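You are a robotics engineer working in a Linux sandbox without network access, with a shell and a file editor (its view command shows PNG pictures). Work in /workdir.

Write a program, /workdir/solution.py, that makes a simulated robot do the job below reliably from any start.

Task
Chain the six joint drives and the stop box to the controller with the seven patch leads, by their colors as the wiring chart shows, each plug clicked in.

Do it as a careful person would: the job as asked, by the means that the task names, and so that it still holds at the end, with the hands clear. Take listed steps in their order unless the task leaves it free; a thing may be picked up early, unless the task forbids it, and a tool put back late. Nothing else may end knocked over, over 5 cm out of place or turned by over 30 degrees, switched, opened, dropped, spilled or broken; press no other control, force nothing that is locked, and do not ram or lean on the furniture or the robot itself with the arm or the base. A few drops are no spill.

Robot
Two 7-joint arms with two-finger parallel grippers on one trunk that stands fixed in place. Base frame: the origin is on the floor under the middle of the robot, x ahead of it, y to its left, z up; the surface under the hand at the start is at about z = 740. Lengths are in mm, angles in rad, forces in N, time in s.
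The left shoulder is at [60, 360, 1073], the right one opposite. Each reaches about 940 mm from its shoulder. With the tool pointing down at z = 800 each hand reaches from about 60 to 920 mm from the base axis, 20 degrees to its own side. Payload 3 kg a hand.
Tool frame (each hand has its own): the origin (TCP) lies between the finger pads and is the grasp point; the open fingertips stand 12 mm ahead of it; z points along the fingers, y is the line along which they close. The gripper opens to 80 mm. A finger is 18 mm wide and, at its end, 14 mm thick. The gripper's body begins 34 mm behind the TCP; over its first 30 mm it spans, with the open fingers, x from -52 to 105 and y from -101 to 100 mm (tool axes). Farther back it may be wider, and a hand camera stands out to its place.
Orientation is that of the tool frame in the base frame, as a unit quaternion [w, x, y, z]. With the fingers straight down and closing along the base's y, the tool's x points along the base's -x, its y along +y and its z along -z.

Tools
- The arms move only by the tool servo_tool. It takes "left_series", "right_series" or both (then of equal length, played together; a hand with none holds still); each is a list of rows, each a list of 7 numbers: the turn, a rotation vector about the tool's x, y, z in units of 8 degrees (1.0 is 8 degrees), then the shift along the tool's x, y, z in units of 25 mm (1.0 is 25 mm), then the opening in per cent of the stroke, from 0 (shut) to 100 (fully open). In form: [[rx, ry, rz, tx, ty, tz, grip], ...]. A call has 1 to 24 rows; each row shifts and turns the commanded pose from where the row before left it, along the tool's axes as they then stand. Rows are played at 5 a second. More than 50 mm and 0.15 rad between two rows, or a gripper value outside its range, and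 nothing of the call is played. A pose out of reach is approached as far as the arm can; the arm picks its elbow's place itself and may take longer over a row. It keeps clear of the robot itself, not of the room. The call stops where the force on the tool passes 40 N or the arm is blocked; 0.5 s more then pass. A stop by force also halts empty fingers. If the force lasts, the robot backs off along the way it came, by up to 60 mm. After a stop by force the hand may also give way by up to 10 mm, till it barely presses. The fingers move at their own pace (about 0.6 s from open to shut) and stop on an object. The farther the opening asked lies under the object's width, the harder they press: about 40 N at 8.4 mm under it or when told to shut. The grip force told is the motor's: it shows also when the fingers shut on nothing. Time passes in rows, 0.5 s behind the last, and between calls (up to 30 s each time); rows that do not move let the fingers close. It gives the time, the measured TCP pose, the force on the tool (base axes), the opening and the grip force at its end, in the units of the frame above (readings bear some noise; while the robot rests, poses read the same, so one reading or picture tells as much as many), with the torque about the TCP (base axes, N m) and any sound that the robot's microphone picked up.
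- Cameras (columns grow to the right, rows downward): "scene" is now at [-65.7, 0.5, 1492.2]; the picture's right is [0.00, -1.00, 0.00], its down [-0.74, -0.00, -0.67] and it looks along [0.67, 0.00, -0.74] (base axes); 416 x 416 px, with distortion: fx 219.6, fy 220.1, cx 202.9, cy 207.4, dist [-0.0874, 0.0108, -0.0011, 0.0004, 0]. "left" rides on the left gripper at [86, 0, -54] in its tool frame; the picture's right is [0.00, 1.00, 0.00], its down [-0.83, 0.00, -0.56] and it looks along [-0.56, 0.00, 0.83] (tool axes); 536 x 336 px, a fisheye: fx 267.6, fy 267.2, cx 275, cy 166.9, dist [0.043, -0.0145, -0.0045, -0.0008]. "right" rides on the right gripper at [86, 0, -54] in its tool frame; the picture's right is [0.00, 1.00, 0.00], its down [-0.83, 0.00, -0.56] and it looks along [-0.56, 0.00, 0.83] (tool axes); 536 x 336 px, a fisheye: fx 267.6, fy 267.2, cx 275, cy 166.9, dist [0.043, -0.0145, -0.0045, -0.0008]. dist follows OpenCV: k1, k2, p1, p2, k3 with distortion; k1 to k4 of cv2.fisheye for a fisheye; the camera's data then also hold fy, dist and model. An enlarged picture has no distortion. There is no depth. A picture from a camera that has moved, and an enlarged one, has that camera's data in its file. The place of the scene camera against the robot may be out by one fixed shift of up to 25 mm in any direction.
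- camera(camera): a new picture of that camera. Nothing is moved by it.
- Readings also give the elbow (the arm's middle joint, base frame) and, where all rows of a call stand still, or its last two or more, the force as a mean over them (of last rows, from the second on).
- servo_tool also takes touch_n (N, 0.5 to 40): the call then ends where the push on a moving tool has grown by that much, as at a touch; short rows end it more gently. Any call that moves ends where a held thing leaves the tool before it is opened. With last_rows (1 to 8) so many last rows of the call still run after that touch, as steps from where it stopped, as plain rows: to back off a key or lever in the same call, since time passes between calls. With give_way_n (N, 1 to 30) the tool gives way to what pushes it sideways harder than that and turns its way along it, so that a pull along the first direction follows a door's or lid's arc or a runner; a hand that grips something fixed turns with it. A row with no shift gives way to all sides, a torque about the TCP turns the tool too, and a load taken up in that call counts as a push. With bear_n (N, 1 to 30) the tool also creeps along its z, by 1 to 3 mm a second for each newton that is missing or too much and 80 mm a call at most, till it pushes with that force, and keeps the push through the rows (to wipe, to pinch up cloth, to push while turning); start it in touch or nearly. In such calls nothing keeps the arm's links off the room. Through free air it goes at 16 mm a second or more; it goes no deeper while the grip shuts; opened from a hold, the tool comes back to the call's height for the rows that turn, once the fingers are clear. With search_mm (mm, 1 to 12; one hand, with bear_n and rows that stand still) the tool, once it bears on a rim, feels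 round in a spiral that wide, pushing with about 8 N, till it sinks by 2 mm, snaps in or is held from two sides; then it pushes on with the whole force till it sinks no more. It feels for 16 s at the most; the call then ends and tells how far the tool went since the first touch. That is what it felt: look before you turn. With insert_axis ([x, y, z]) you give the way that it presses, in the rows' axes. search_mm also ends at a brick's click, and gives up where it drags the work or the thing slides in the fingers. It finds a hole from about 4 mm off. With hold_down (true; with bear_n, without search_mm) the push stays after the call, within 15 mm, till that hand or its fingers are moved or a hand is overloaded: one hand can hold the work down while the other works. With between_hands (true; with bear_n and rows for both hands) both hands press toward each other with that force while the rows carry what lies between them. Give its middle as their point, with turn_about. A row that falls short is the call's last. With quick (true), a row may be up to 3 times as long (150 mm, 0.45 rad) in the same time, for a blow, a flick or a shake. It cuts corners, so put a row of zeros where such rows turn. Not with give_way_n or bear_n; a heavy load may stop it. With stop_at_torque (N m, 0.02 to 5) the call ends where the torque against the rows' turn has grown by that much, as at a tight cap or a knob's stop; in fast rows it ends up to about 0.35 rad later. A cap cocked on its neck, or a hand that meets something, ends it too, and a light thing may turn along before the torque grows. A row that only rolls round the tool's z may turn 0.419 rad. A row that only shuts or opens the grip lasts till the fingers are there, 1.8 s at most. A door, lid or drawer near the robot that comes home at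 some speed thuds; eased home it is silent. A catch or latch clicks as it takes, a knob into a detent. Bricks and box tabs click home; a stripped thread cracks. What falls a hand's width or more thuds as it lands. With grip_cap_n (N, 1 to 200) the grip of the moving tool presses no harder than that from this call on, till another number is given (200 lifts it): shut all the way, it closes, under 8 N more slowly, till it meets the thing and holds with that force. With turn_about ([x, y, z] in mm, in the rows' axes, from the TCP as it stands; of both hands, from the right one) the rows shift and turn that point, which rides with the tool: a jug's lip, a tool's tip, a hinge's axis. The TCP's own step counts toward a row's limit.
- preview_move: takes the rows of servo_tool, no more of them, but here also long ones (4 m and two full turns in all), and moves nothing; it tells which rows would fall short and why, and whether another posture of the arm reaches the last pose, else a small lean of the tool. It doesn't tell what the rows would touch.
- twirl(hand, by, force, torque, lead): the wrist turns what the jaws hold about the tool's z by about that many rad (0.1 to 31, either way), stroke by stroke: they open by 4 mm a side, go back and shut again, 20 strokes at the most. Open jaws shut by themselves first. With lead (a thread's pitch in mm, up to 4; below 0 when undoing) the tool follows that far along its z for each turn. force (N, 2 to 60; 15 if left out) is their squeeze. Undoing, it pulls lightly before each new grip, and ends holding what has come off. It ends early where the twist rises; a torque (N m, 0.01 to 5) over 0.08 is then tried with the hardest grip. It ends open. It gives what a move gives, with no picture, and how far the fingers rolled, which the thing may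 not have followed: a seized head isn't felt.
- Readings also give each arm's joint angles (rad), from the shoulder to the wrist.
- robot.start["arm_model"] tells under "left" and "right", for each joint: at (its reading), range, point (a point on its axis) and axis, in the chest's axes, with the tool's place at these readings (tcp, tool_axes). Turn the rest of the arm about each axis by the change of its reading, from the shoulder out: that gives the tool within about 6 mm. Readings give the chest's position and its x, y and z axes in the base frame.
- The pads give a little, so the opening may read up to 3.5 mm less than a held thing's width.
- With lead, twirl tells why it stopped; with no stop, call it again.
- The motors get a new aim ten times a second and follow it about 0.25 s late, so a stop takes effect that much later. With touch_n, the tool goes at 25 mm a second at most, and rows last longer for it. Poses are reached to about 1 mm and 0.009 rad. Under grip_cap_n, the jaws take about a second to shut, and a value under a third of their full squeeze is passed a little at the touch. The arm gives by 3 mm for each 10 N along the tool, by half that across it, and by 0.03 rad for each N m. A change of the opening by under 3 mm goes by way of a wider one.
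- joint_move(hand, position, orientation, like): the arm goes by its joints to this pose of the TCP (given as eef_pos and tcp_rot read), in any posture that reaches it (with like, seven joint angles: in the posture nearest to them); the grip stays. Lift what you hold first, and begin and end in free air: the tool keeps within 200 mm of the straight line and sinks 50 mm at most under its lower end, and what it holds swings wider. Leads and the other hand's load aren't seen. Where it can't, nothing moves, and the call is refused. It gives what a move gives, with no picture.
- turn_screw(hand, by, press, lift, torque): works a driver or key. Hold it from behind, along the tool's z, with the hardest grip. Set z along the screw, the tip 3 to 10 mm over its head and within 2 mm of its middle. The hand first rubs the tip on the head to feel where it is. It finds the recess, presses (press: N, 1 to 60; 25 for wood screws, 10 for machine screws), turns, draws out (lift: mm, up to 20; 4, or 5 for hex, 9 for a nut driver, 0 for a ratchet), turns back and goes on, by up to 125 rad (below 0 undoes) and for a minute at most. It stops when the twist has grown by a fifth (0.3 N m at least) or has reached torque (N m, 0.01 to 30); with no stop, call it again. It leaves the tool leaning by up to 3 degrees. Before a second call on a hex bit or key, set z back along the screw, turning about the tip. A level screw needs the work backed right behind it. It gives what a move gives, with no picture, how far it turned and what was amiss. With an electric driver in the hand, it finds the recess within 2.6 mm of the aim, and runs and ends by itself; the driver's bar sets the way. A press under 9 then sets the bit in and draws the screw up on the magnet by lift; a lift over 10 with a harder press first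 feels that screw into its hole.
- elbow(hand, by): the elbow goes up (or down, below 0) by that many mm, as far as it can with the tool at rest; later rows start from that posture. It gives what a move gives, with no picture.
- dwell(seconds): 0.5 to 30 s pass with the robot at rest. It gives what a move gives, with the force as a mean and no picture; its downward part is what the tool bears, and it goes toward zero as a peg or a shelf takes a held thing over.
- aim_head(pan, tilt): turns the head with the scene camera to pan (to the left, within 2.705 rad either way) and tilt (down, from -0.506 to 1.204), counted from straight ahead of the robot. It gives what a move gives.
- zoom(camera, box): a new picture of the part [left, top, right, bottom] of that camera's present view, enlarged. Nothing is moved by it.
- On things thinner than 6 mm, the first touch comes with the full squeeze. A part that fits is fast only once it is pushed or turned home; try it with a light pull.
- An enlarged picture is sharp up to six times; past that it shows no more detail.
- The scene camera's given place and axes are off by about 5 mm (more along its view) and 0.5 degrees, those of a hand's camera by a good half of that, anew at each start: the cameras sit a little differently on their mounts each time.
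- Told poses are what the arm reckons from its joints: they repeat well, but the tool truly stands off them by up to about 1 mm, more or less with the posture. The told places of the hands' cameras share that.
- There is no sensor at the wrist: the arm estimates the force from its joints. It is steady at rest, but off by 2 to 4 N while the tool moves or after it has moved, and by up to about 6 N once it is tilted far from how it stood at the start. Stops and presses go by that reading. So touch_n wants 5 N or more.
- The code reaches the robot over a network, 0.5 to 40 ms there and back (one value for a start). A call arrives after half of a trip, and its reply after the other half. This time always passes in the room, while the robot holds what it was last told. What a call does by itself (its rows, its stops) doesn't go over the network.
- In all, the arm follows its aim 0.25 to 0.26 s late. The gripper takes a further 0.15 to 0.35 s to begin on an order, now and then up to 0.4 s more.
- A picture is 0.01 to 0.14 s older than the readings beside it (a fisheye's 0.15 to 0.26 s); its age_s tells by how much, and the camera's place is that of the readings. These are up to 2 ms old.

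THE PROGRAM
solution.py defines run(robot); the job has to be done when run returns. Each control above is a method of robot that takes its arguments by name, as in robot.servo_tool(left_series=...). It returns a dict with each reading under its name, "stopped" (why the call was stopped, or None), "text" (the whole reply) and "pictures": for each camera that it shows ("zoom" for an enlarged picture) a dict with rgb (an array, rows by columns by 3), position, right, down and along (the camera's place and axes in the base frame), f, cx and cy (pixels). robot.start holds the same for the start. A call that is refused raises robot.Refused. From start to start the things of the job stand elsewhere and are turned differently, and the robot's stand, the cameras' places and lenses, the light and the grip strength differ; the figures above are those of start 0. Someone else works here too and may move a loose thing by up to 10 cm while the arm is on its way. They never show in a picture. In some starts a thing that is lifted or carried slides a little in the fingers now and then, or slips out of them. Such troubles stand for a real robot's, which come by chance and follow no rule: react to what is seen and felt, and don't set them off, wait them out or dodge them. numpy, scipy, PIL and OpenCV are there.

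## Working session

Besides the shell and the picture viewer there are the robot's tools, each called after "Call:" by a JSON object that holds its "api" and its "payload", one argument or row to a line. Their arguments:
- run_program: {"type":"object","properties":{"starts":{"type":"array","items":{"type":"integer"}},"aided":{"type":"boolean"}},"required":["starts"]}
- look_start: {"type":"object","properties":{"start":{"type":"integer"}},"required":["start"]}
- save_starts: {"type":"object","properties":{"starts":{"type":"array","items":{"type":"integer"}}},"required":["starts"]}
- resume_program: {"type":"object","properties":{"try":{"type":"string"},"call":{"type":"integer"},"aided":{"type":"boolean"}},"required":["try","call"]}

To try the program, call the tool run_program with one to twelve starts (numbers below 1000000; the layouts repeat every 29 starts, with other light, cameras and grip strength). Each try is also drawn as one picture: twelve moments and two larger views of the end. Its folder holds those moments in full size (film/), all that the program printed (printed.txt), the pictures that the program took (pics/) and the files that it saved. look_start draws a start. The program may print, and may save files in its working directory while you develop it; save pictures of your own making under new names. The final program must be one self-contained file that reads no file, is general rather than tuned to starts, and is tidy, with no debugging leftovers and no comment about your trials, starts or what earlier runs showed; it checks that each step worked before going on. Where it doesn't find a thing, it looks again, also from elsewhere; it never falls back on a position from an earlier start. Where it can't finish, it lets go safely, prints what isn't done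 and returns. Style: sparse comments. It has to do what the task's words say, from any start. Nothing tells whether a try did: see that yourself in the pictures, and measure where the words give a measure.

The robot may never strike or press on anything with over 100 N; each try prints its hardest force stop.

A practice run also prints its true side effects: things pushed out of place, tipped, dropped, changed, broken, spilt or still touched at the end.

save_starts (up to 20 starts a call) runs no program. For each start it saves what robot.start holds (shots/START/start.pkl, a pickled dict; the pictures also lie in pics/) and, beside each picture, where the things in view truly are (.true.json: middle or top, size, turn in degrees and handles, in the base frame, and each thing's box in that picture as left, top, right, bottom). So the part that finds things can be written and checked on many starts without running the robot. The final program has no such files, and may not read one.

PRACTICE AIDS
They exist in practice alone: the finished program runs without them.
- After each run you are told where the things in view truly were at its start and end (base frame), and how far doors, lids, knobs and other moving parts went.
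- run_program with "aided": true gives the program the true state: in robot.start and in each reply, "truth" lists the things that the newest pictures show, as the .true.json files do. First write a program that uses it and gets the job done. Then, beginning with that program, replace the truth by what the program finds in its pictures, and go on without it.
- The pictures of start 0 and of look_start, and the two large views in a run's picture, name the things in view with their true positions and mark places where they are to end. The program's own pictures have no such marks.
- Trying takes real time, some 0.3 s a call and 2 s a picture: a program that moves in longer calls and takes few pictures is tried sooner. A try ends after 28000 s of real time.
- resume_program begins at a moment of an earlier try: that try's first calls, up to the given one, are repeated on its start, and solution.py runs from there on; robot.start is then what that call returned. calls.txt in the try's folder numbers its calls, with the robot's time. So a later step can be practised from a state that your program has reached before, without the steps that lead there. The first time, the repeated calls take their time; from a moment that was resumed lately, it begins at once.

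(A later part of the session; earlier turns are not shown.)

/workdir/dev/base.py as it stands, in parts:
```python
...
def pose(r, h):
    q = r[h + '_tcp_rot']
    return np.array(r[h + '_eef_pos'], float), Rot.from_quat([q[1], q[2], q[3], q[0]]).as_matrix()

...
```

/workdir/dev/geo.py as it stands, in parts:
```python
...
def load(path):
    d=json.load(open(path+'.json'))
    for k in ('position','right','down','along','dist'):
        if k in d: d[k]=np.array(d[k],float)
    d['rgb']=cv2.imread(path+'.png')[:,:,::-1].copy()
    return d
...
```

View /tmp/a.png

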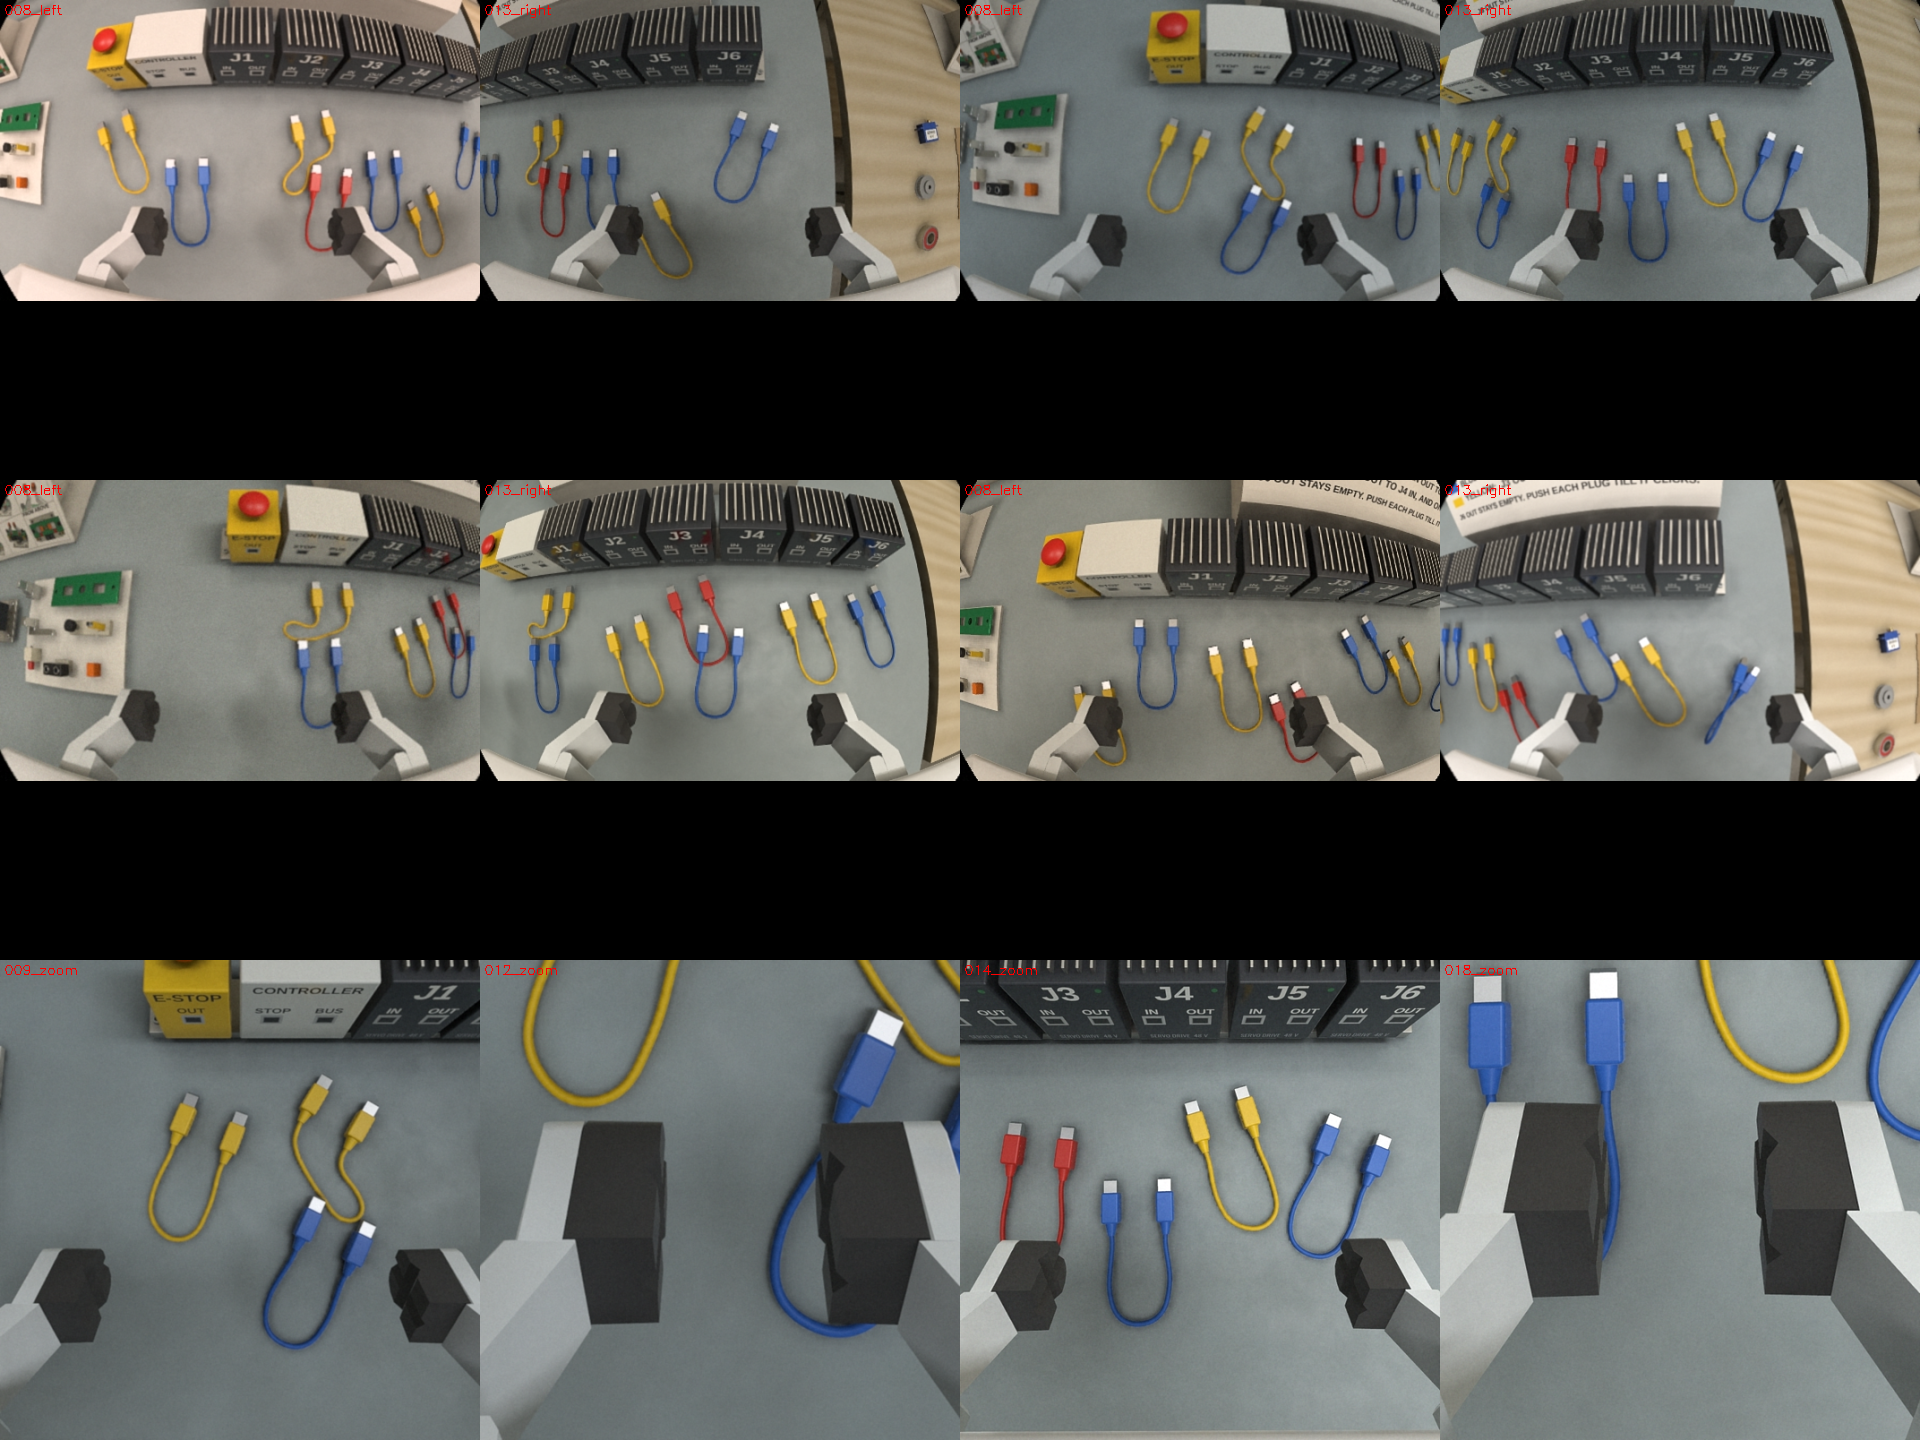

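```bash
cd /workdir; cat > /tmp/t.py <<'E'
import pickle, numpy as np
from scipy.spatial.transform import Rotation as Rot
np.set_printoptions(precision=2,suppress=True,linewidth=200)
for s in range(0,29,3):
    d=pickle.load(open(f'shots/{s}/start.pkl','rb'))
    for h in ('left','right'):
        q=d[h+'_tcp_rot']; R=Rot.from_quat([*q[1:],q[0]]).as_matrix(); p=np.array(d[h+'_eef_pos']); c=d['pictures'][h]
        C=np.array([c['right'],c['down'],c['along']]).T
        M=R.T@C
        print(s,h[0],R.T@(c['position']-p),np.degrees(np.arctan2(-M[0,2],M[2,2])).round(2),np.degrees([M[1,1],M[1,2]]),c['f'],c['fy'],c['cx'],c['cy'],c['rgb'].shape,p,end=' | ')
    print()
E
python3 /tmp/t.py; cat runs/009_start4/pics/012_zoom.json
```

```text
0 l [ 86.8   0.2 -53.9] 34.24 [0.03 0.07] 267.6 267.2 275.0 166.9 (336, 536, 3) [ 579.   387.  1087.7] | 0 r [ 87.1   -0.43 -54.1 ] 34.25 [-0.05  0.  ] 267.6 267.2 275.0 166.9 (336, 536, 3) [ 568.4 -205.6 1095.7] | 
3 l [ 85.8   0.5 -54.1] 34.23 [-0.05  0.02] 267.6 267.2 275.0 166.9 (336, 536, 3) [ 573.1  199.8 1069.5] | 3 r [ 86.2   1.2 -54.4] 34.22 [0.01 0.03] 267.6 267.2 275.0 166.9 (336, 536, 3) [ 532.9 -229.  1054.5] | 
6 l [ 86.6  -0.5 -54. ] 34.2 [0.04 0.14] 267.6 267.2 275.0 166.9 (336, 536, 3) [ 590.1  155.1 1125.9] | 6 r [ 85.8   -0.87 -54.3 ] 34.2 [-0.06  0.08] 267.6 267.2 275.0 166.9 (336, 536, 3) [ 486.2 -313.6 1083.9] | 
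9 l [ 87.    0.1 -54.1] 34.31 [0.02 0.04] 267.6 267.2 275.0 166.9 (336, 536, 3) [ 633.2  216.2 1035.5] | 9 r [ 87.2  -0.7 -54.2] 34.35 [-0.02  0.05] 267.6 267.2 275.0 166.9 (336, 536, 3) [ 498.6 -332.9 1136.4] | 
12 l [ 86.39  -0.9  -53.97] 34.2 [-0.03 -0.01] 267.6 267.2 275.0 166.9 (336, 536, 3) [ 594.   263.7 1137.8] | 12 r [ 84.9   -0.66 -54.3 ] 34.26 [-0.01 -0.02] 267.6 267.2 275.0 166.9 (336, 536, 3) [ 619.5 -255.1 1068.7] | 
15 l [ 86.3   -0.43 -53.9 ] 34.18 [-0.11 -0.06] 267.6 267.2 275.0 166.9 (336, 536, 3) [ 676.3  145.1 1041.4] | 15 r [ 84.99  -0.23 -54.47] 34.17 [-0.03 -0.04] 267.6 267.2 275.0 166.9 (336, 536, 3) [ 607.4 -263.5 1041.1] | 
18 l [ 86.72  -0.8  -53.85] 34.33 [0.08 0.13] 267.6 267.2 275.0 166.9 (336, 536, 3) [ 562.7  227.2 1116.7] | 18 r [ 86.   -0.8 -54.5] 34.25 [0.04 0.07] 267.6 267.2 275.0 166.9 (336, 536, 3) [ 570.6 -302.7 1115.3] | 
21 l [ 86.6   -0.69 -53.9 ] 34.25 [ 0.01 -0.01] 267.6 267.2 275.0 166.9 (336, 536, 3) [ 515.1  261.7 1036.7] | 21 r [ 85.7   -0.83 -54.2 ] 34.23 [-0.09 -0.01] 267.6 267.2 275.0 166.9 (336, 536, 3) [ 659.5 -233.2 1060.4] | 
24 l [ 85.4  -0.2 -54.1] 34.21 [ 0.05 -0.03] 267.6 267.2 275.0 166.9 (336, 536, 3) [ 574.3  294.7 1107.2] | 24 r [ 85.49   1.2  -54.17] 34.23 [-0.03  0.03] 267.6 267.2 275.0 166.9 (336, 536, 3) [ 672.3 -164.  1065.4] | 
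27 l [ 87.   -0.1 -54. ] 34.3 [-0.05  0.08] 267.6 267.2 275.0 166.9 (336, 536, 3) [ 452.   251.8 1097.5] | 27 r [ 87.   -0.9 -54.6] 34.31 [-0.1   0.05] 267.6 267.2 275.0 166.9 (336, 536, 3) [ 550.2 -180.6 1055.2] | 
{"position": [648.5, 169.7, 1088.1], "right": [-0.0018, -1.0, 0.0019], "down": [-0.9911, 0.0016, -0.1333], "along": [0.1333, -0.0021, -0.9911], "f": 867.7, "cx": 267.8, "cy": -75.6, "age_s": 0.235}
```

```bash
cd /workdir; cat > dev/p1_geom.py <<'E'
import numpy as np
import cv2
from scipy import ndimage
from scipy.optimize import least_squares
from scipy.spatial.transform import Rotation

UP = np.array([0.0, 0.0, 1.0])
DEG = np.pi / 180


# ---------------------------------------------------------------- geometry

def unit(v):
    v = np.asarray(v, float)
    return v / (np.linalg.norm(v, axis=-1, keepdims=True) + 1e-12)


def turn(rotvec):
    return cv2.Rodrigues(np.asarray(rotvec, float))[0]


def rotvec(matrix):
    return Rotation.from_matrix(matrix).as_rotvec()


def wrap(angle):
    return (angle + np.pi) % (2 * np.pi) - np.pi


def attitude(yaw, dip=0.0, roll=0.0):
    """Axes of a thing that heads along yaw, its nose down by dip."""
    return turn([0, 0, yaw]) @ turn([0, dip, 0]) @ turn([roll, 0, 0])


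def hand_axes(yaw, lean):
    """Tool axes with the camera in front and the fingers leaning ahead."""
    return attitude(yaw, -lean) @ np.diag([1.0, -1.0, -1.0])


class Frame:
    def __init__(self, p, R):
        self.p, self.R = np.array(p, float), np.array(R, float)

    def out(self, points):
        return np.asarray(points, float) @ self.R.T + self.p

    def into(self, points):
        return (np.asarray(points, float) - self.p) @ self.R

    def __mul__(self, other):
        return Frame(self.out(other.p), self.R @ other.R)

    def inverse(self):
        return Frame(-self.R.T @ self.p, self.R.T)

    def nudged(self, step):
        return self * Frame(step[:3], turn(step[3:6]))

    @property
    def yaw(self):
        return np.arctan2(self.R[1, 0], self.R[0, 0])


class View:
    """A picture with its lens and the camera's pose."""

    def __init__(self, picture, pose=None):
        self.rgb = np.asarray(picture['rgb'], np.float32)
        axes = np.array([picture['right'], picture['down'], picture['along']], float).T
        self.pose = pose or Frame(picture['position'], turn(rotvec(axes)))
        self.f = np.array([picture['f'], picture.get('fy', picture['f'])], float)
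        self.c = np.array([picture['cx'], picture['cy']], float)
        self.dist = picture['dist'] if picture.get('model') == 'fisheye' else None
        self.light = np.log(cv2.GaussianBlur(self.rgb.mean(2), (0, 0), 0.8) + 25)

    def project(self, points, pose=None):
        q = (pose or self.pose).into(points)
        if self.dist is None:
            return q[..., :2] / np.maximum(q[..., 2:], 1.0) * self.f + self.c
        r = np.linalg.norm(q[..., :2], axis=-1, keepdims=True) + 1e-9
        t = np.minimum(np.arctan2(r, q[..., 2:]), 1.3)
        bent = t * np.polyval([*self.dist[3::-1], 1.0], t * t)
        return q[..., :2] / r * bent * self.f + self.c

    def inside(self, uv, margin=2):
        h, w = self.light.shape
        return ((uv[..., 0] > margin) & (uv[..., 0] < w - 1 - margin)
                & (uv[..., 1] > margin) & (uv[..., 1] < h - 1 - margin))


def sample(image, uv):
    uv = np.asarray(uv, np.float32)
    flat = uv.reshape(-1, 2)
    pad = np.zeros((-len(flat) % 512 or 512 * (len(flat) == 0), 2), np.float32)
    values = cv2.remap(image, np.vstack([flat, pad]).reshape(-1, 512, 2), None,
                       cv2.INTER_LINEAR, borderMode=cv2.BORDER_REPLICATE)
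    return values.reshape(-1, *image.shape[2:])[:len(flat)].reshape(uv.shape[:-1] + image.shape[2:])


def find_edges(image, uv, normals, reach, sign):
    """Nearest strong step of the given sign (0: either) along each normal: (point, strength)."""
    steps = np.arange(-reach - 2, reach + 2.01, 0.5)
    along = normals[:, ::-1] * [1, -1]
    line = uv[:, None] + steps[None, :, None] * normals[:, None]
    profile = sum(sample(image, line + k * along[:, None]) for k in (-1.5, 0, 1.5)) / 3
    slope = 2 * ndimage.gaussian_filter1d(profile, 1.6, axis=1, order=1, mode='nearest')
    sign = np.broadcast_to(sign, len(uv))[:, None]
    slope = np.where(sign == 0, np.abs(slope), slope * sign)
    best = 3 + np.argmax((slope * (1 - 0.5 * (steps / (reach + 2)) ** 2))[:, 3:-3], axis=1)
    row = np.arange(len(uv))
    best += (slope[row, best + 1] > slope[row, best]) * 1 - (slope[row, best - 1] > slope[row, best])
    a, b, c = slope[row, best - 1], slope[row, best], slope[row, best + 1]
    peak = (b >= a) & (b >= c) & (b > 0)
    shift = steps[best] + 0.25 * np.where(peak, (a - c) / (a - 2 * b + c - 1e-9), 0)
    return uv + shift[:, None] * normals, np.where(peak, b, 0.0)


def edge_points(start, end, outward, count):
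    """Points along a straight edge, its direction and the way across it."""
    t = (np.arange(count)[:, None] + 0.5) / count
    start, end = np.array(start, float), np.array(end, float)
    return np.stack(np.broadcast_arrays(start + t * (end - start), unit(end - start), outward), 1)


def image_normals(project, edges):
    uv = project(edges[:, 0])
    normal = unit(project(edges[:, 0] + 0.1 * edges[:, 1]) - uv)[:, ::-1] * [1, -1]
    across = project(edges[:, 0] + 0.1 * edges[:, 2]) - uv
    return uv, normal * np.sign(np.sum(normal * across, 1, keepdims=True))


def soften(errors, scale):
    """Residuals whose squares grow only slowly past scale."""
    return np.sign(errors) * scale * np.sqrt(np.log1p((errors / scale) ** 2))


def solve(residuals, start, size):
    return least_squares(residuals, start, x_scale=size, method='trf', max_nfev=12, ftol=1e-4, xtol=1e-5).x
E
cat > dev/util.py <<'E'
import json, glob, cv2, numpy as np, pickle
np.set_printoptions(precision=2,suppress=True,linewidth=200)
def pic(path):
    if path.endswith('.png'): path=path[:-4]
    d=json.load(open(path+'.json'))
    d['rgb']=cv2.imread(path+'.png')[:,:,::-1].copy()
    return d
def dots(view,uv,col=(0,0,255),k=2,im=None):
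    if im is None: im=cv2.resize(np.ascontiguousarray(view.rgb[:,:,::-1]).astype(np.uint8),None,fx=k,fy=k,interpolation=cv2.INTER_CUBIC)
    for u in np.reshape(uv,(-1,2)):
        if np.all(np.abs(u)<5000): cv2.circle(im,(int(((u[0]+.5)*k-.5)*16),int(((u[1]+.5)*k-.5)*16)),16,col,-1,cv2.LINE_AA,4)
    return im
def sheet(ims,cols,out='/tmp/a.png',size=None):
    if size: ims=[cv2.resize(i,None,fx=size/max(i.shape[:2]),fy=size/max(i.shape[:2]),interpolation=cv2.INTER_AREA) for i in ims]
    H=max(i.shape[0] for i in ims); W=max(i.shape[1] for i in ims)
    ims=[cv2.copyMakeBorder(i,0,H-i.shape[0],0,W-i.shape[1],0) for i in ims]
    while len(ims)%cols: ims.append(ims[0]*0)
    cv2.imwrite(out,np.vstack([np.hstack(ims[i:i+cols]) for i in range(0,len(ims),cols)]))
E
cat > /tmp/t.py <<'E'
import sys; sys.path.insert(0,'dev')
from util import *; from p1_geom import *
a=34.25*DEG
NOM=Frame([86,0,-54],np.array([[0,1,0],[-np.cos(a),0,-np.sin(a)],[-np.sin(a),0,np.cos(a)]]).T)
def fedges(w,K):
    t,t2,x0,z0,z1,xb=K
    E=[];S=[]
    for s in (1,-1):
        y=s*(w/2+t); y2=s*(w/2+t2)
        E.append(edge_points([x0,y,z0+1.5],[x0,y,z0+12],[0,s,0],14)); S+=[1]*14
        E.append(edge_points([x0-1.5,y2,z0],[xb+1.5,y2,z0],[0,s,0],14)); S+=[1]*14
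        E.append(edge_points([xb,s*(w/2+2.5),z0],[xb,s*(w/2+7.5),z0],[-1,0,0],10)); S+=[1]*10
        E.append(edge_points([x0,s*(w/2+2.5),z1],[x0,s*(w/2+8),z1],[0,0,1],10)); S+=[1]*10
    return np.vstack(E),np.array(S)
K0=np.array([9.5,8.6,8.7,-5.5,12,-8.7])
def fit(views,ws,K):
    def score(m):
        tot=0
        for v,w in zip(views,ws):
            E,S=fedges(w,K); uv,n=image_normals(lambda P:v.project(P,m),E)
            tot+=np.minimum(sample(v.light,uv+4*n)-sample(v.light,uv-4*n),0.5).sum()
        return tot
    x=np.zeros(7)
    best=max(((score(NOM.nudged([i,j,k,0,0,0])),i,j,k) for i in np.arange(-7,7.1,1) for j in np.arange(-7,7.1,1) for k in (-7,-3.5,0,3.5,7)))
    x[:3]=best[1:]
    for reach in (8,4,2.5):
        obs=[]
        for v,w in zip(views,[ws[0],ws[1]+x[6]]):
            E,S=fedges(w,K); uv,n=image_normals(lambda P:v.project(P,NOM.nudged(x)),E)
            q,st=find_edges(v.light,uv,n,reach,S); obs.append((q,n,(st>0.03)&v.inside(q)))
        def res(x,K=K,obs=obs):
            r=[ (np.sum((v.project(fedges(w,K)[0][:,0],NOM.nudged(x))-q)*n,1))[ok] for v,w,(q,n,ok) in zip(views,[ws[0],ws[1]+x[6]],obs)]
            return np.r_[soften(np.concatenate(r),reach/4),x[:3]/3,x[3:6]/0.006,x[6]/0.3]
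        x=solve(res,x,[1,1,1,.01,.01,.01,1])
    return x,res,obs
D=[]
for d in sorted(glob.glob('runs/009_start*')):
    f=sorted(glob.glob(d+'/pics/*zoom.png')); W=[float(l.split()[1]) for l in open(d+'/printed.txt') if l.startswith('W')]
    for h in (0,1):
        D.append(([View(pic(f[2*h])),View(pic(f[2*h+1]))],W[h],d))
K=K0
for it in range(2):
    F=[fit(v,[80,20],K) for v,_,_ in D]
    N=len(F)
    from scipy.sparse import lil_matrix
    def tot(z): return np.concatenate([F[i][1](z[6+7*i:13+7*i],z[:6]) for i in range(N)])
    z=np.r_[K,np.concatenate([f[0] for f in F])]
    L=[len(f[1](f[0])) for f in F]; sp=lil_matrix((sum(L),len(z))); o=0
    for i in range(N): sp[o:o+L[i],:6]=1; sp[o:o+L[i],6+7*i:13+7*i]=1; o+=L[i]
    z=least_squares(tot,z,jac_sparsity=sp,x_scale='jac',max_nfev=60,tr_options=dict(atol=1e-10,btol=1e-10)).x; K=z[:6]; print(K)
F=[fit(v,[80,20],K) for v,_,_ in D]
X=np.array([f[0] for f in F]); X[:,3:6]/=DEG
for x,f,d in zip(X,F,D): print(d[2][9:],x,round(d[1]-20,1),np.std(f[1](f[0])[:-7]).round(2),len(f[1](f[0])))
print(X.mean(0),X.std(0))
ims=[]
for i in (0,13):
  for v,w,o in zip(D[i][0],(80,20),F[i][2]):
    ims.append(dots(v,v.project(fedges(w,K)[0][:,0],NOM.nudged(F[i][0])),k=1.5)[300:])
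sheet(ims,2)
E
time python3 /tmp/t.py
```

```text
[ 9.43  8.04  8.17 -4.98 13.23 -8.66]
[ 9.43  8.04  8.03 -4.99 13.35 -8.8 ]
start0 [-0.95  1.5  -5.53 -0.03  0.02 -0.09 -0.3 ] -0.2 0.22 159
start0 [ 1.16  2.1  -3.83 -0.09 -0.11 -0.28 -0.32] -0.2 0.19 159
start1 [-1.27  1.72  1.73 -0.03  0.39 -0.05  0.16] 0.2 0.28 169
start1 [-2.22  1.61 -5.66  0.04  0.01 -0.1   0.36] 0.4 0.19 159
start14 [ 1.57  0.71  2.11  0.06 -0.   -0.12 -0.44] -0.6 0.25 161
start14 [ 0.81 -2.33  5.31 -0.14 -0.09 -0.25  0.2 ] 0.2 0.25 162
start18 [-0.04 -1.82 -2.54  0.07  0.01 -0.12  0.35] 0.5 0.25 169
start18 [ 1.68 -3.21 -0.78 -0.06  0.17  0.23 -0.15] -0.2 0.27 165
start21 [ 2.27  1.95  0.1   0.01  0.13  0.29 -0.04] 0.0 0.2 160
start21 [-1.48 -2.71 -0.19 -0.08  0.24  0.22 -0.22] -0.2 0.19 159
start24 [-0.19 -1.24  0.4   0.04  0.17 -0.08  0.48] 0.5 0.21 159
start24 [ 0.64 -1.02 -2.59  0.03  0.18 -0.09  0.18] 0.2 0.24 162
start25 [-0.15 -0.55  6.42  0.23 -0.06  0.17 -0.39] -0.5 0.21 159
start25 [ 0.43  1.17 -3.01 -0.13 -0.16 -0.17  0.4 ] 0.4 0.18 159
start27 [ 1.02 -1.18  5.05 -0.01 -0.09 -0.11  0.01] 0.0 0.31 166
start27 [ 0.66  0.44  4.3  -0.08 -0.15  0.05 -0.45] -0.4 0.23 160
start3 [-1.19  1.48  2.26  0.05  0.12  0.03 -0.16] -0.2 0.31 167
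start3 [-2.86 -0.3   0.52  0.08 -0.    0.04  0.15] 0.2 0.19 159
start4 [-2.94  0.35  2.78  0.04  0.04 -0.08 -0.06] -0.1 0.29 163
start4 [ 0.24  1.72 -0.64 -0.03 -0.07  0.37  0.26] 0.2 0.29 167
start5 [-1.04 -0.94 -4.82  0.07  0.    0.05 -0.04] 0.0 0.2 159
start5 [-3.23  0.57 -5.33  0.02 -0.03 -0.04  0.12] 0.0 0.17 159
start7 [ 0.46  1.96  2.71  0.   -0.1  -0.32  0.4 ] 0.3 0.21 159
start7 [ 2.92  0.83  3.05 -0.1  -0.28  0.02 -0.39] -0.4 0.21 159
[-0.15  0.12  0.08 -0.    0.01 -0.02  0.  ] [1.61 1.57 3.55 0.08 0.14 0.17 0.29]
real	0m59.078s
user	0m58.684s
sys	0m0.340s
```

View /tmp/a.png

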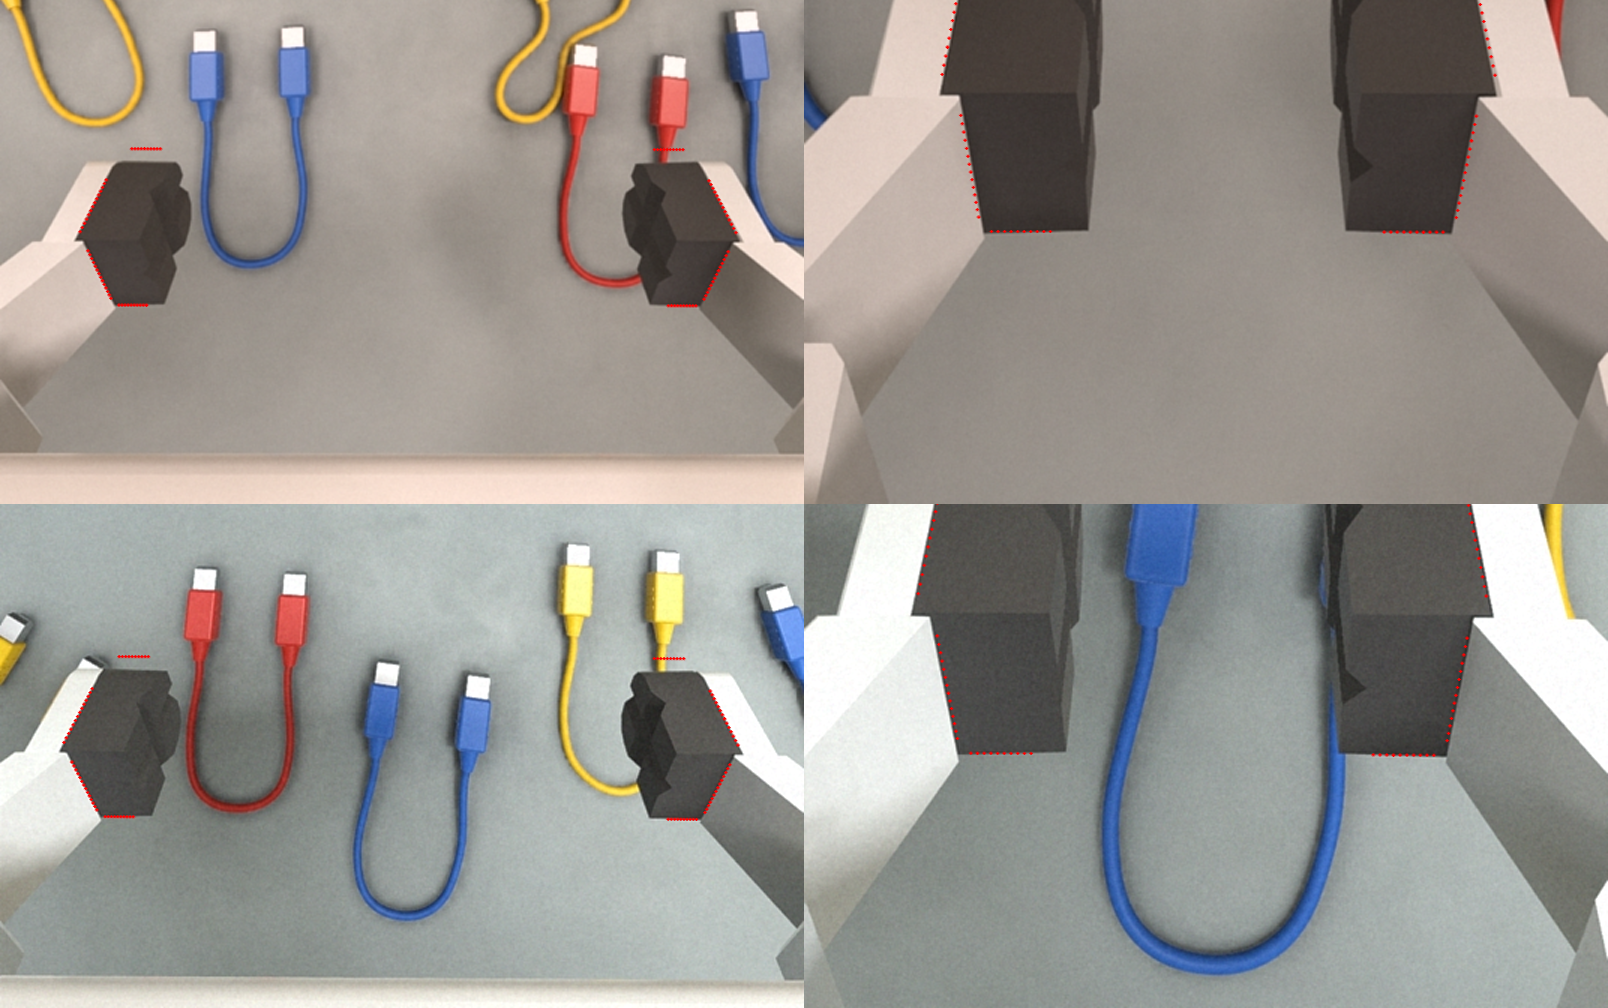

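```bash
cd /workdir; sed -i 's/K0=np.array.*/K0=np.array([9.43,8.04,8.3,-5.0,9.3,-8.5])/' /tmp/t.py; sed -i 's/^sheet(ims,2)//; s/^for x,f,d in zip.*//' /tmp/t.py; python3 /tmp/t.py
```

```text
[ 9.43  8.04  8.17 -4.99 10.4  -8.67]
[ 9.43  8.04  8.16 -4.98 10.54 -8.65]
[-0.15 -0.    0.    0.    0.01 -0.01  0.  ] [1.61 1.44 3.54 0.11 0.14 0.18 0.29]
```

```bash
cd /workdir; cat > dev/p2_cal.py <<'E'


# ---------------------------------------------------------------- hand camera on its mount

def pad_edges(width):
    edges = []
    for s in (1, -1):
        y = s * width / 2
        edges += [edge_points([8.3, y + s * 9.43, -3.5], [8.3, y + s * 9.43, 7], [0, s, 0], 14),
                  edge_points([6.8, y + s * 8.04, -5], [-7, y + s * 8.04, -5], [0, s, 0], 14),
                  edge_points([-8.5, y + s * 2.5, -5], [-8.5, y + s * 7.5, -5], [-1, 0, 0], 10),
                  edge_points([8.3, y + s * 2.5, 10.55], [8.3, y + s * 8, 10.55], [0, 0, 1], 10)]
    return np.vstack(edges)


def fit_mount(views, widths, told):
    """The camera's true pose in the tool frame, from the dark finger pads; None if they don't fit."""
    models = [pad_edges(w) for w in widths]

    def contrast(shift):
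        pose, total = told.nudged([*shift, 0, 0, 0]), 0.0
        for view, edges in zip(views, models):
            uv, n = image_normals(lambda p: view.project(p, pose), edges[::2])
            total += np.minimum(sample(view.light, uv + 4 * n) - sample(view.light, uv - 4 * n), 0.5).sum()
        return total

    x = np.zeros(6)
    x[:3] = max(((i, j, k) for i in range(-7, 8) for j in range(-7, 8) for k in range(-12, 13, 4)), key=contrast)
    for reach in (10, 5, 2.5):
        seen = []
        for view, edges in zip(views, models):
            uv, n = image_normals(lambda p: view.project(p, told.nudged(x)), edges)
            q, strength = find_edges(view.light, uv, n, reach, 1)
            ok = (strength > 0.03) & view.inside(q)
            seen.append((view, edges[ok, 0], q[ok], n[ok]))

        def errors(x):
            return np.concatenate([np.sum((v.project(p, told.nudged(x)) - q) * n, 1) for v, p, q, n in seen])

        x = solve(lambda x: np.r_[soften(errors(x), reach / 4), x[:3] / 12, x[3:] / 0.015], x, [1] * 3 + [0.01] * 3)
    good = np.sum(np.abs(errors(x)) < 0.8) / sum(map(len, models))
    return told.nudged(x) if good > 0.6 else None
E
cat > dev/lib.py <<'E'
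import glob,os
for _f in sorted(glob.glob(os.path.dirname(os.path.abspath(__file__))+'/p[0-9]_*.py')):
    exec(compile(open(_f).read(),_f,'exec'))
from util import *
_a=34.25*DEG
NOM=Frame([86,0,-54],np.array([[0,1,0],[-np.cos(_a),0,-np.sin(_a)],[-np.sin(_a),0,np.cos(_a)]]).T)
def fixes009(s):
    d=f'runs/009_start{s}'
    f=sorted(glob.glob(d+'/pics/*zoom.png')); W=[float(l.split()[1]) for l in open(d+'/printed.txt') if l.startswith('W')]
    return [NOM.inverse()*fit_mount([View(pic(f[2*h])),View(pic(f[2*h+1]))],[80,W[h]],NOM) for h in (0,1)]
def fixed(path,fix):
    v=View(pic(path)); v.pose=v.pose*fix; return v
def rectify(v,o,ex,ey,nx,ny):
    X,Y=np.meshgrid(np.arange(nx),np.arange(ny))
    P=np.array(o)+X[...,None]*np.array(ex)+Y[...,None]*np.array(ey)
    return np.ascontiguousarray(sample(v.rgb,v.project(P))[:,:,::-1]).astype(np.uint8)
E
cat > /tmp/t.py <<'E'
import sys; sys.path.insert(0,'dev')
from lib import *
FL,FR=fixes009(0); print(FL.p,FR.p)
V=[fixed(f'runs/004_start0/pics/{n:03d}_zoom',FL) for n in (3,7,10,14,17)]+[fixed(f'runs/004_start0/pics/{n:03d}_zoom',FR) for n in (22,25,29)]+[fixed(f'runs/009_start0/pics/009_zoom',FL),fixed(f'runs/009_start0/pics/014_zoom',FR)]
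ys=np.array([364,297,250.5,197,157,111,71,25,-15,-61,-101,-147,-187,-233,-273.])
def sock(c,w=6.6,h=4.7):
    return np.vstack([edge_points(c+[0,s*w,-h+1],c+[0,s*w,h-1],[0,s,0],6) for s in (1,-1)]+[edge_points(c+[0,-w+1,s*h],c+[0,w-1,s*h],[0,0,s],6) for s in (1,-1)])
x=np.r_[ys,794,791.5,6.6,4.7]
for reach in (8,5,3,2):
    obs=[]
    for v in V:
        for i in range(15):
            E=sock(np.array([x[15],x[i],x[16]]),x[17],x[18]); uv,n=image_normals(v.project,E)
            q,st=find_edges(v.light,uv,n,reach,1); ok=(st>0.03)&v.inside(q,5)
            if ok.sum()>20: obs.append((v,i,q,n,ok))
    def res(x): return np.r_[soften(np.concatenate([np.sum((v.project(sock(np.array([x[15],x[i],x[16]]),x[17],x[18])[:,0])-q)*n,1)[ok] for v,i,q,n,ok in obs]),reach/3),(x[:15]-ys)*.01]
    x=solve(res,x,np.ones(19)); print(x,np.std(res(x)))
print(np.diff(x[:15]))
for v,i,q,n,ok in obs:
    r=lambda d: soften(np.sum((v.project(sock(np.array([x[15],x[i]+d[0],x[16]+d[1]]),x[17],x[18])[:,0])-q)*n,1)[ok],1)
    print((V.index(v),i),solve(r,[0,0],[1,1]),end='; ')
a=rectify(fixed('runs/009_start0/pics/008_left',FL),[900,430,847],[0,-.5,0],[-.5,0,0],900,260)
b=rectify(V[8],[x[15],430,870],[0,-.5,0],[0,0,-.5],900,280)
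c=rectify(fixed('runs/009_start0/pics/013_right',FR),[900,80,847],[0,-.5,0],[-.5,0,0],900,260)
d=rectify(V[9],[x[15],80,870],[0,-.5,0],[0,0,-.5],900,280)
for im,y0 in ((a,430),(b,430),(c,80),(d,80)):
    for k in range(0,900,40): cv2.line(im,(k,0),(k,9),(0,0,255)); cv2.putText(im,str(int(y0-k/2-x[0])),(k-12,20),0,.35,(0,0,255))
    for k in range(0,280,20): cv2.line(im,(0,k),(9,k),(0,0,255)); cv2.putText(im,str(int(900-k/2-x[15] if len(im)==260 else 870-k/2-x[16])),(10,k+4),0,.35,(0,0,255))
sheet([a,c,b,d],2)
E
python3 /tmp/t.py
```

```text
[-0.88  0.72 -5.64] [ 1.12  1.65 -4.07]
[ 362.89  296.    249.83  196.87  156.77  110.51   69.96   23.93  -16.21  -62.19 -102.31 -148.28 -188.3  -234.29 -273.97  792.16  791.36    6.43    4.4 ] 0.8648642013834626
[ 362.89  295.97  249.82  196.89  156.81  110.65   69.96   23.92  -16.22  -62.2  -102.31 -148.32 -188.33 -234.29 -273.88  792.13  791.38    6.43    4.4 ] 0.5993580011290076
[ 362.84  295.93  249.81  196.91  156.83  110.83   69.9    23.89  -16.23  -62.22 -102.31 -148.33 -188.32 -234.26 -273.86  792.05  791.43    6.43    4.4 ] 0.5114748612274271
[ 362.81  295.91  249.8   196.94  156.84  110.97   69.86   23.88  -16.23  -62.23 -102.32 -148.33 -188.32 -234.25 -273.85  792.02  791.46    6.43    4.4 ] 0.4375713571087672
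[-66.9  -46.11 -52.86 -40.1  -45.87 -41.11 -45.99 -40.11 -46.   -40.09 -46.02 -39.99 -45.93 -39.6 ]
(0, 0) [-0.03  0.02]; (0, 1) [-0.06 -0.01]; (0, 2) [ 0.12 -0.07]; (0, 3) [ 0.07 -0.07]; (1, 2) [-0.14 -0.16]; (1, 3) [-0.22 -0.21]; (1, 4) [-0.02 -0.2 ]; (1, 5) [-0.04 -0.26]; (2, 1) [-0.2   0.23]; (2, 2) [-0.02  0.21]; (2, 3) [-0.02  0.16]; (2, 4) [0.16 0.18]; (2, 5) [0.14 0.16]; (3, 1) [ 0.21 -0.13]; (3, 2) [ 0.27 -0.2 ]; (3, 3) [ 0.13 -0.29]; (4, 2) [-0.24 -0.49]; (4, 3) [-0.41 -0.48]; (4, 4) [-0.29 -0.48]; (5, 9) [0.08 0.3 ]; (5, 10) [0.07 0.29]; (5, 11) [0.   0.27]; (5, 12) [-0.02  0.26]; (5, 13) [-0.05  0.22]; (6, 7) [ 0.1 -0. ]; (6, 8) [ 0.03 -0.  ]; (6, 9) [-0.06  0.01]; (6, 10) [-0.06 -0.01]; (7, 5) [-1.04  0.18]; (7, 6) [-0.05  0.15]; (7, 7) [-0.15  0.13]; (7, 8) [-0.06  0.14]; (8, 0) [ 0.7  -0.81]; (8, 1) [ 0.55 -0.86]; (8, 2) [ 0.61 -0.83]; (8, 3) [ 0.41 -0.55]; (8, 4) [ 0.52 -0.52]; (8, 5) [ 0.35 -0.48]; (8, 6) [ 1.45 -0.35]; (8, 7) [ 1.47 -0.32]; (8, 8) [ 1.69 -0.27]; (9, 9) [-0.22  1.01]; (9, 10) [-0.08  1.15]; (9, 11) [-0.02  1.31]; (9, 12) [0.1  1.42]; (9, 13) [0.24 1.56]; (9, 14) [-0.    1.72]; 
```

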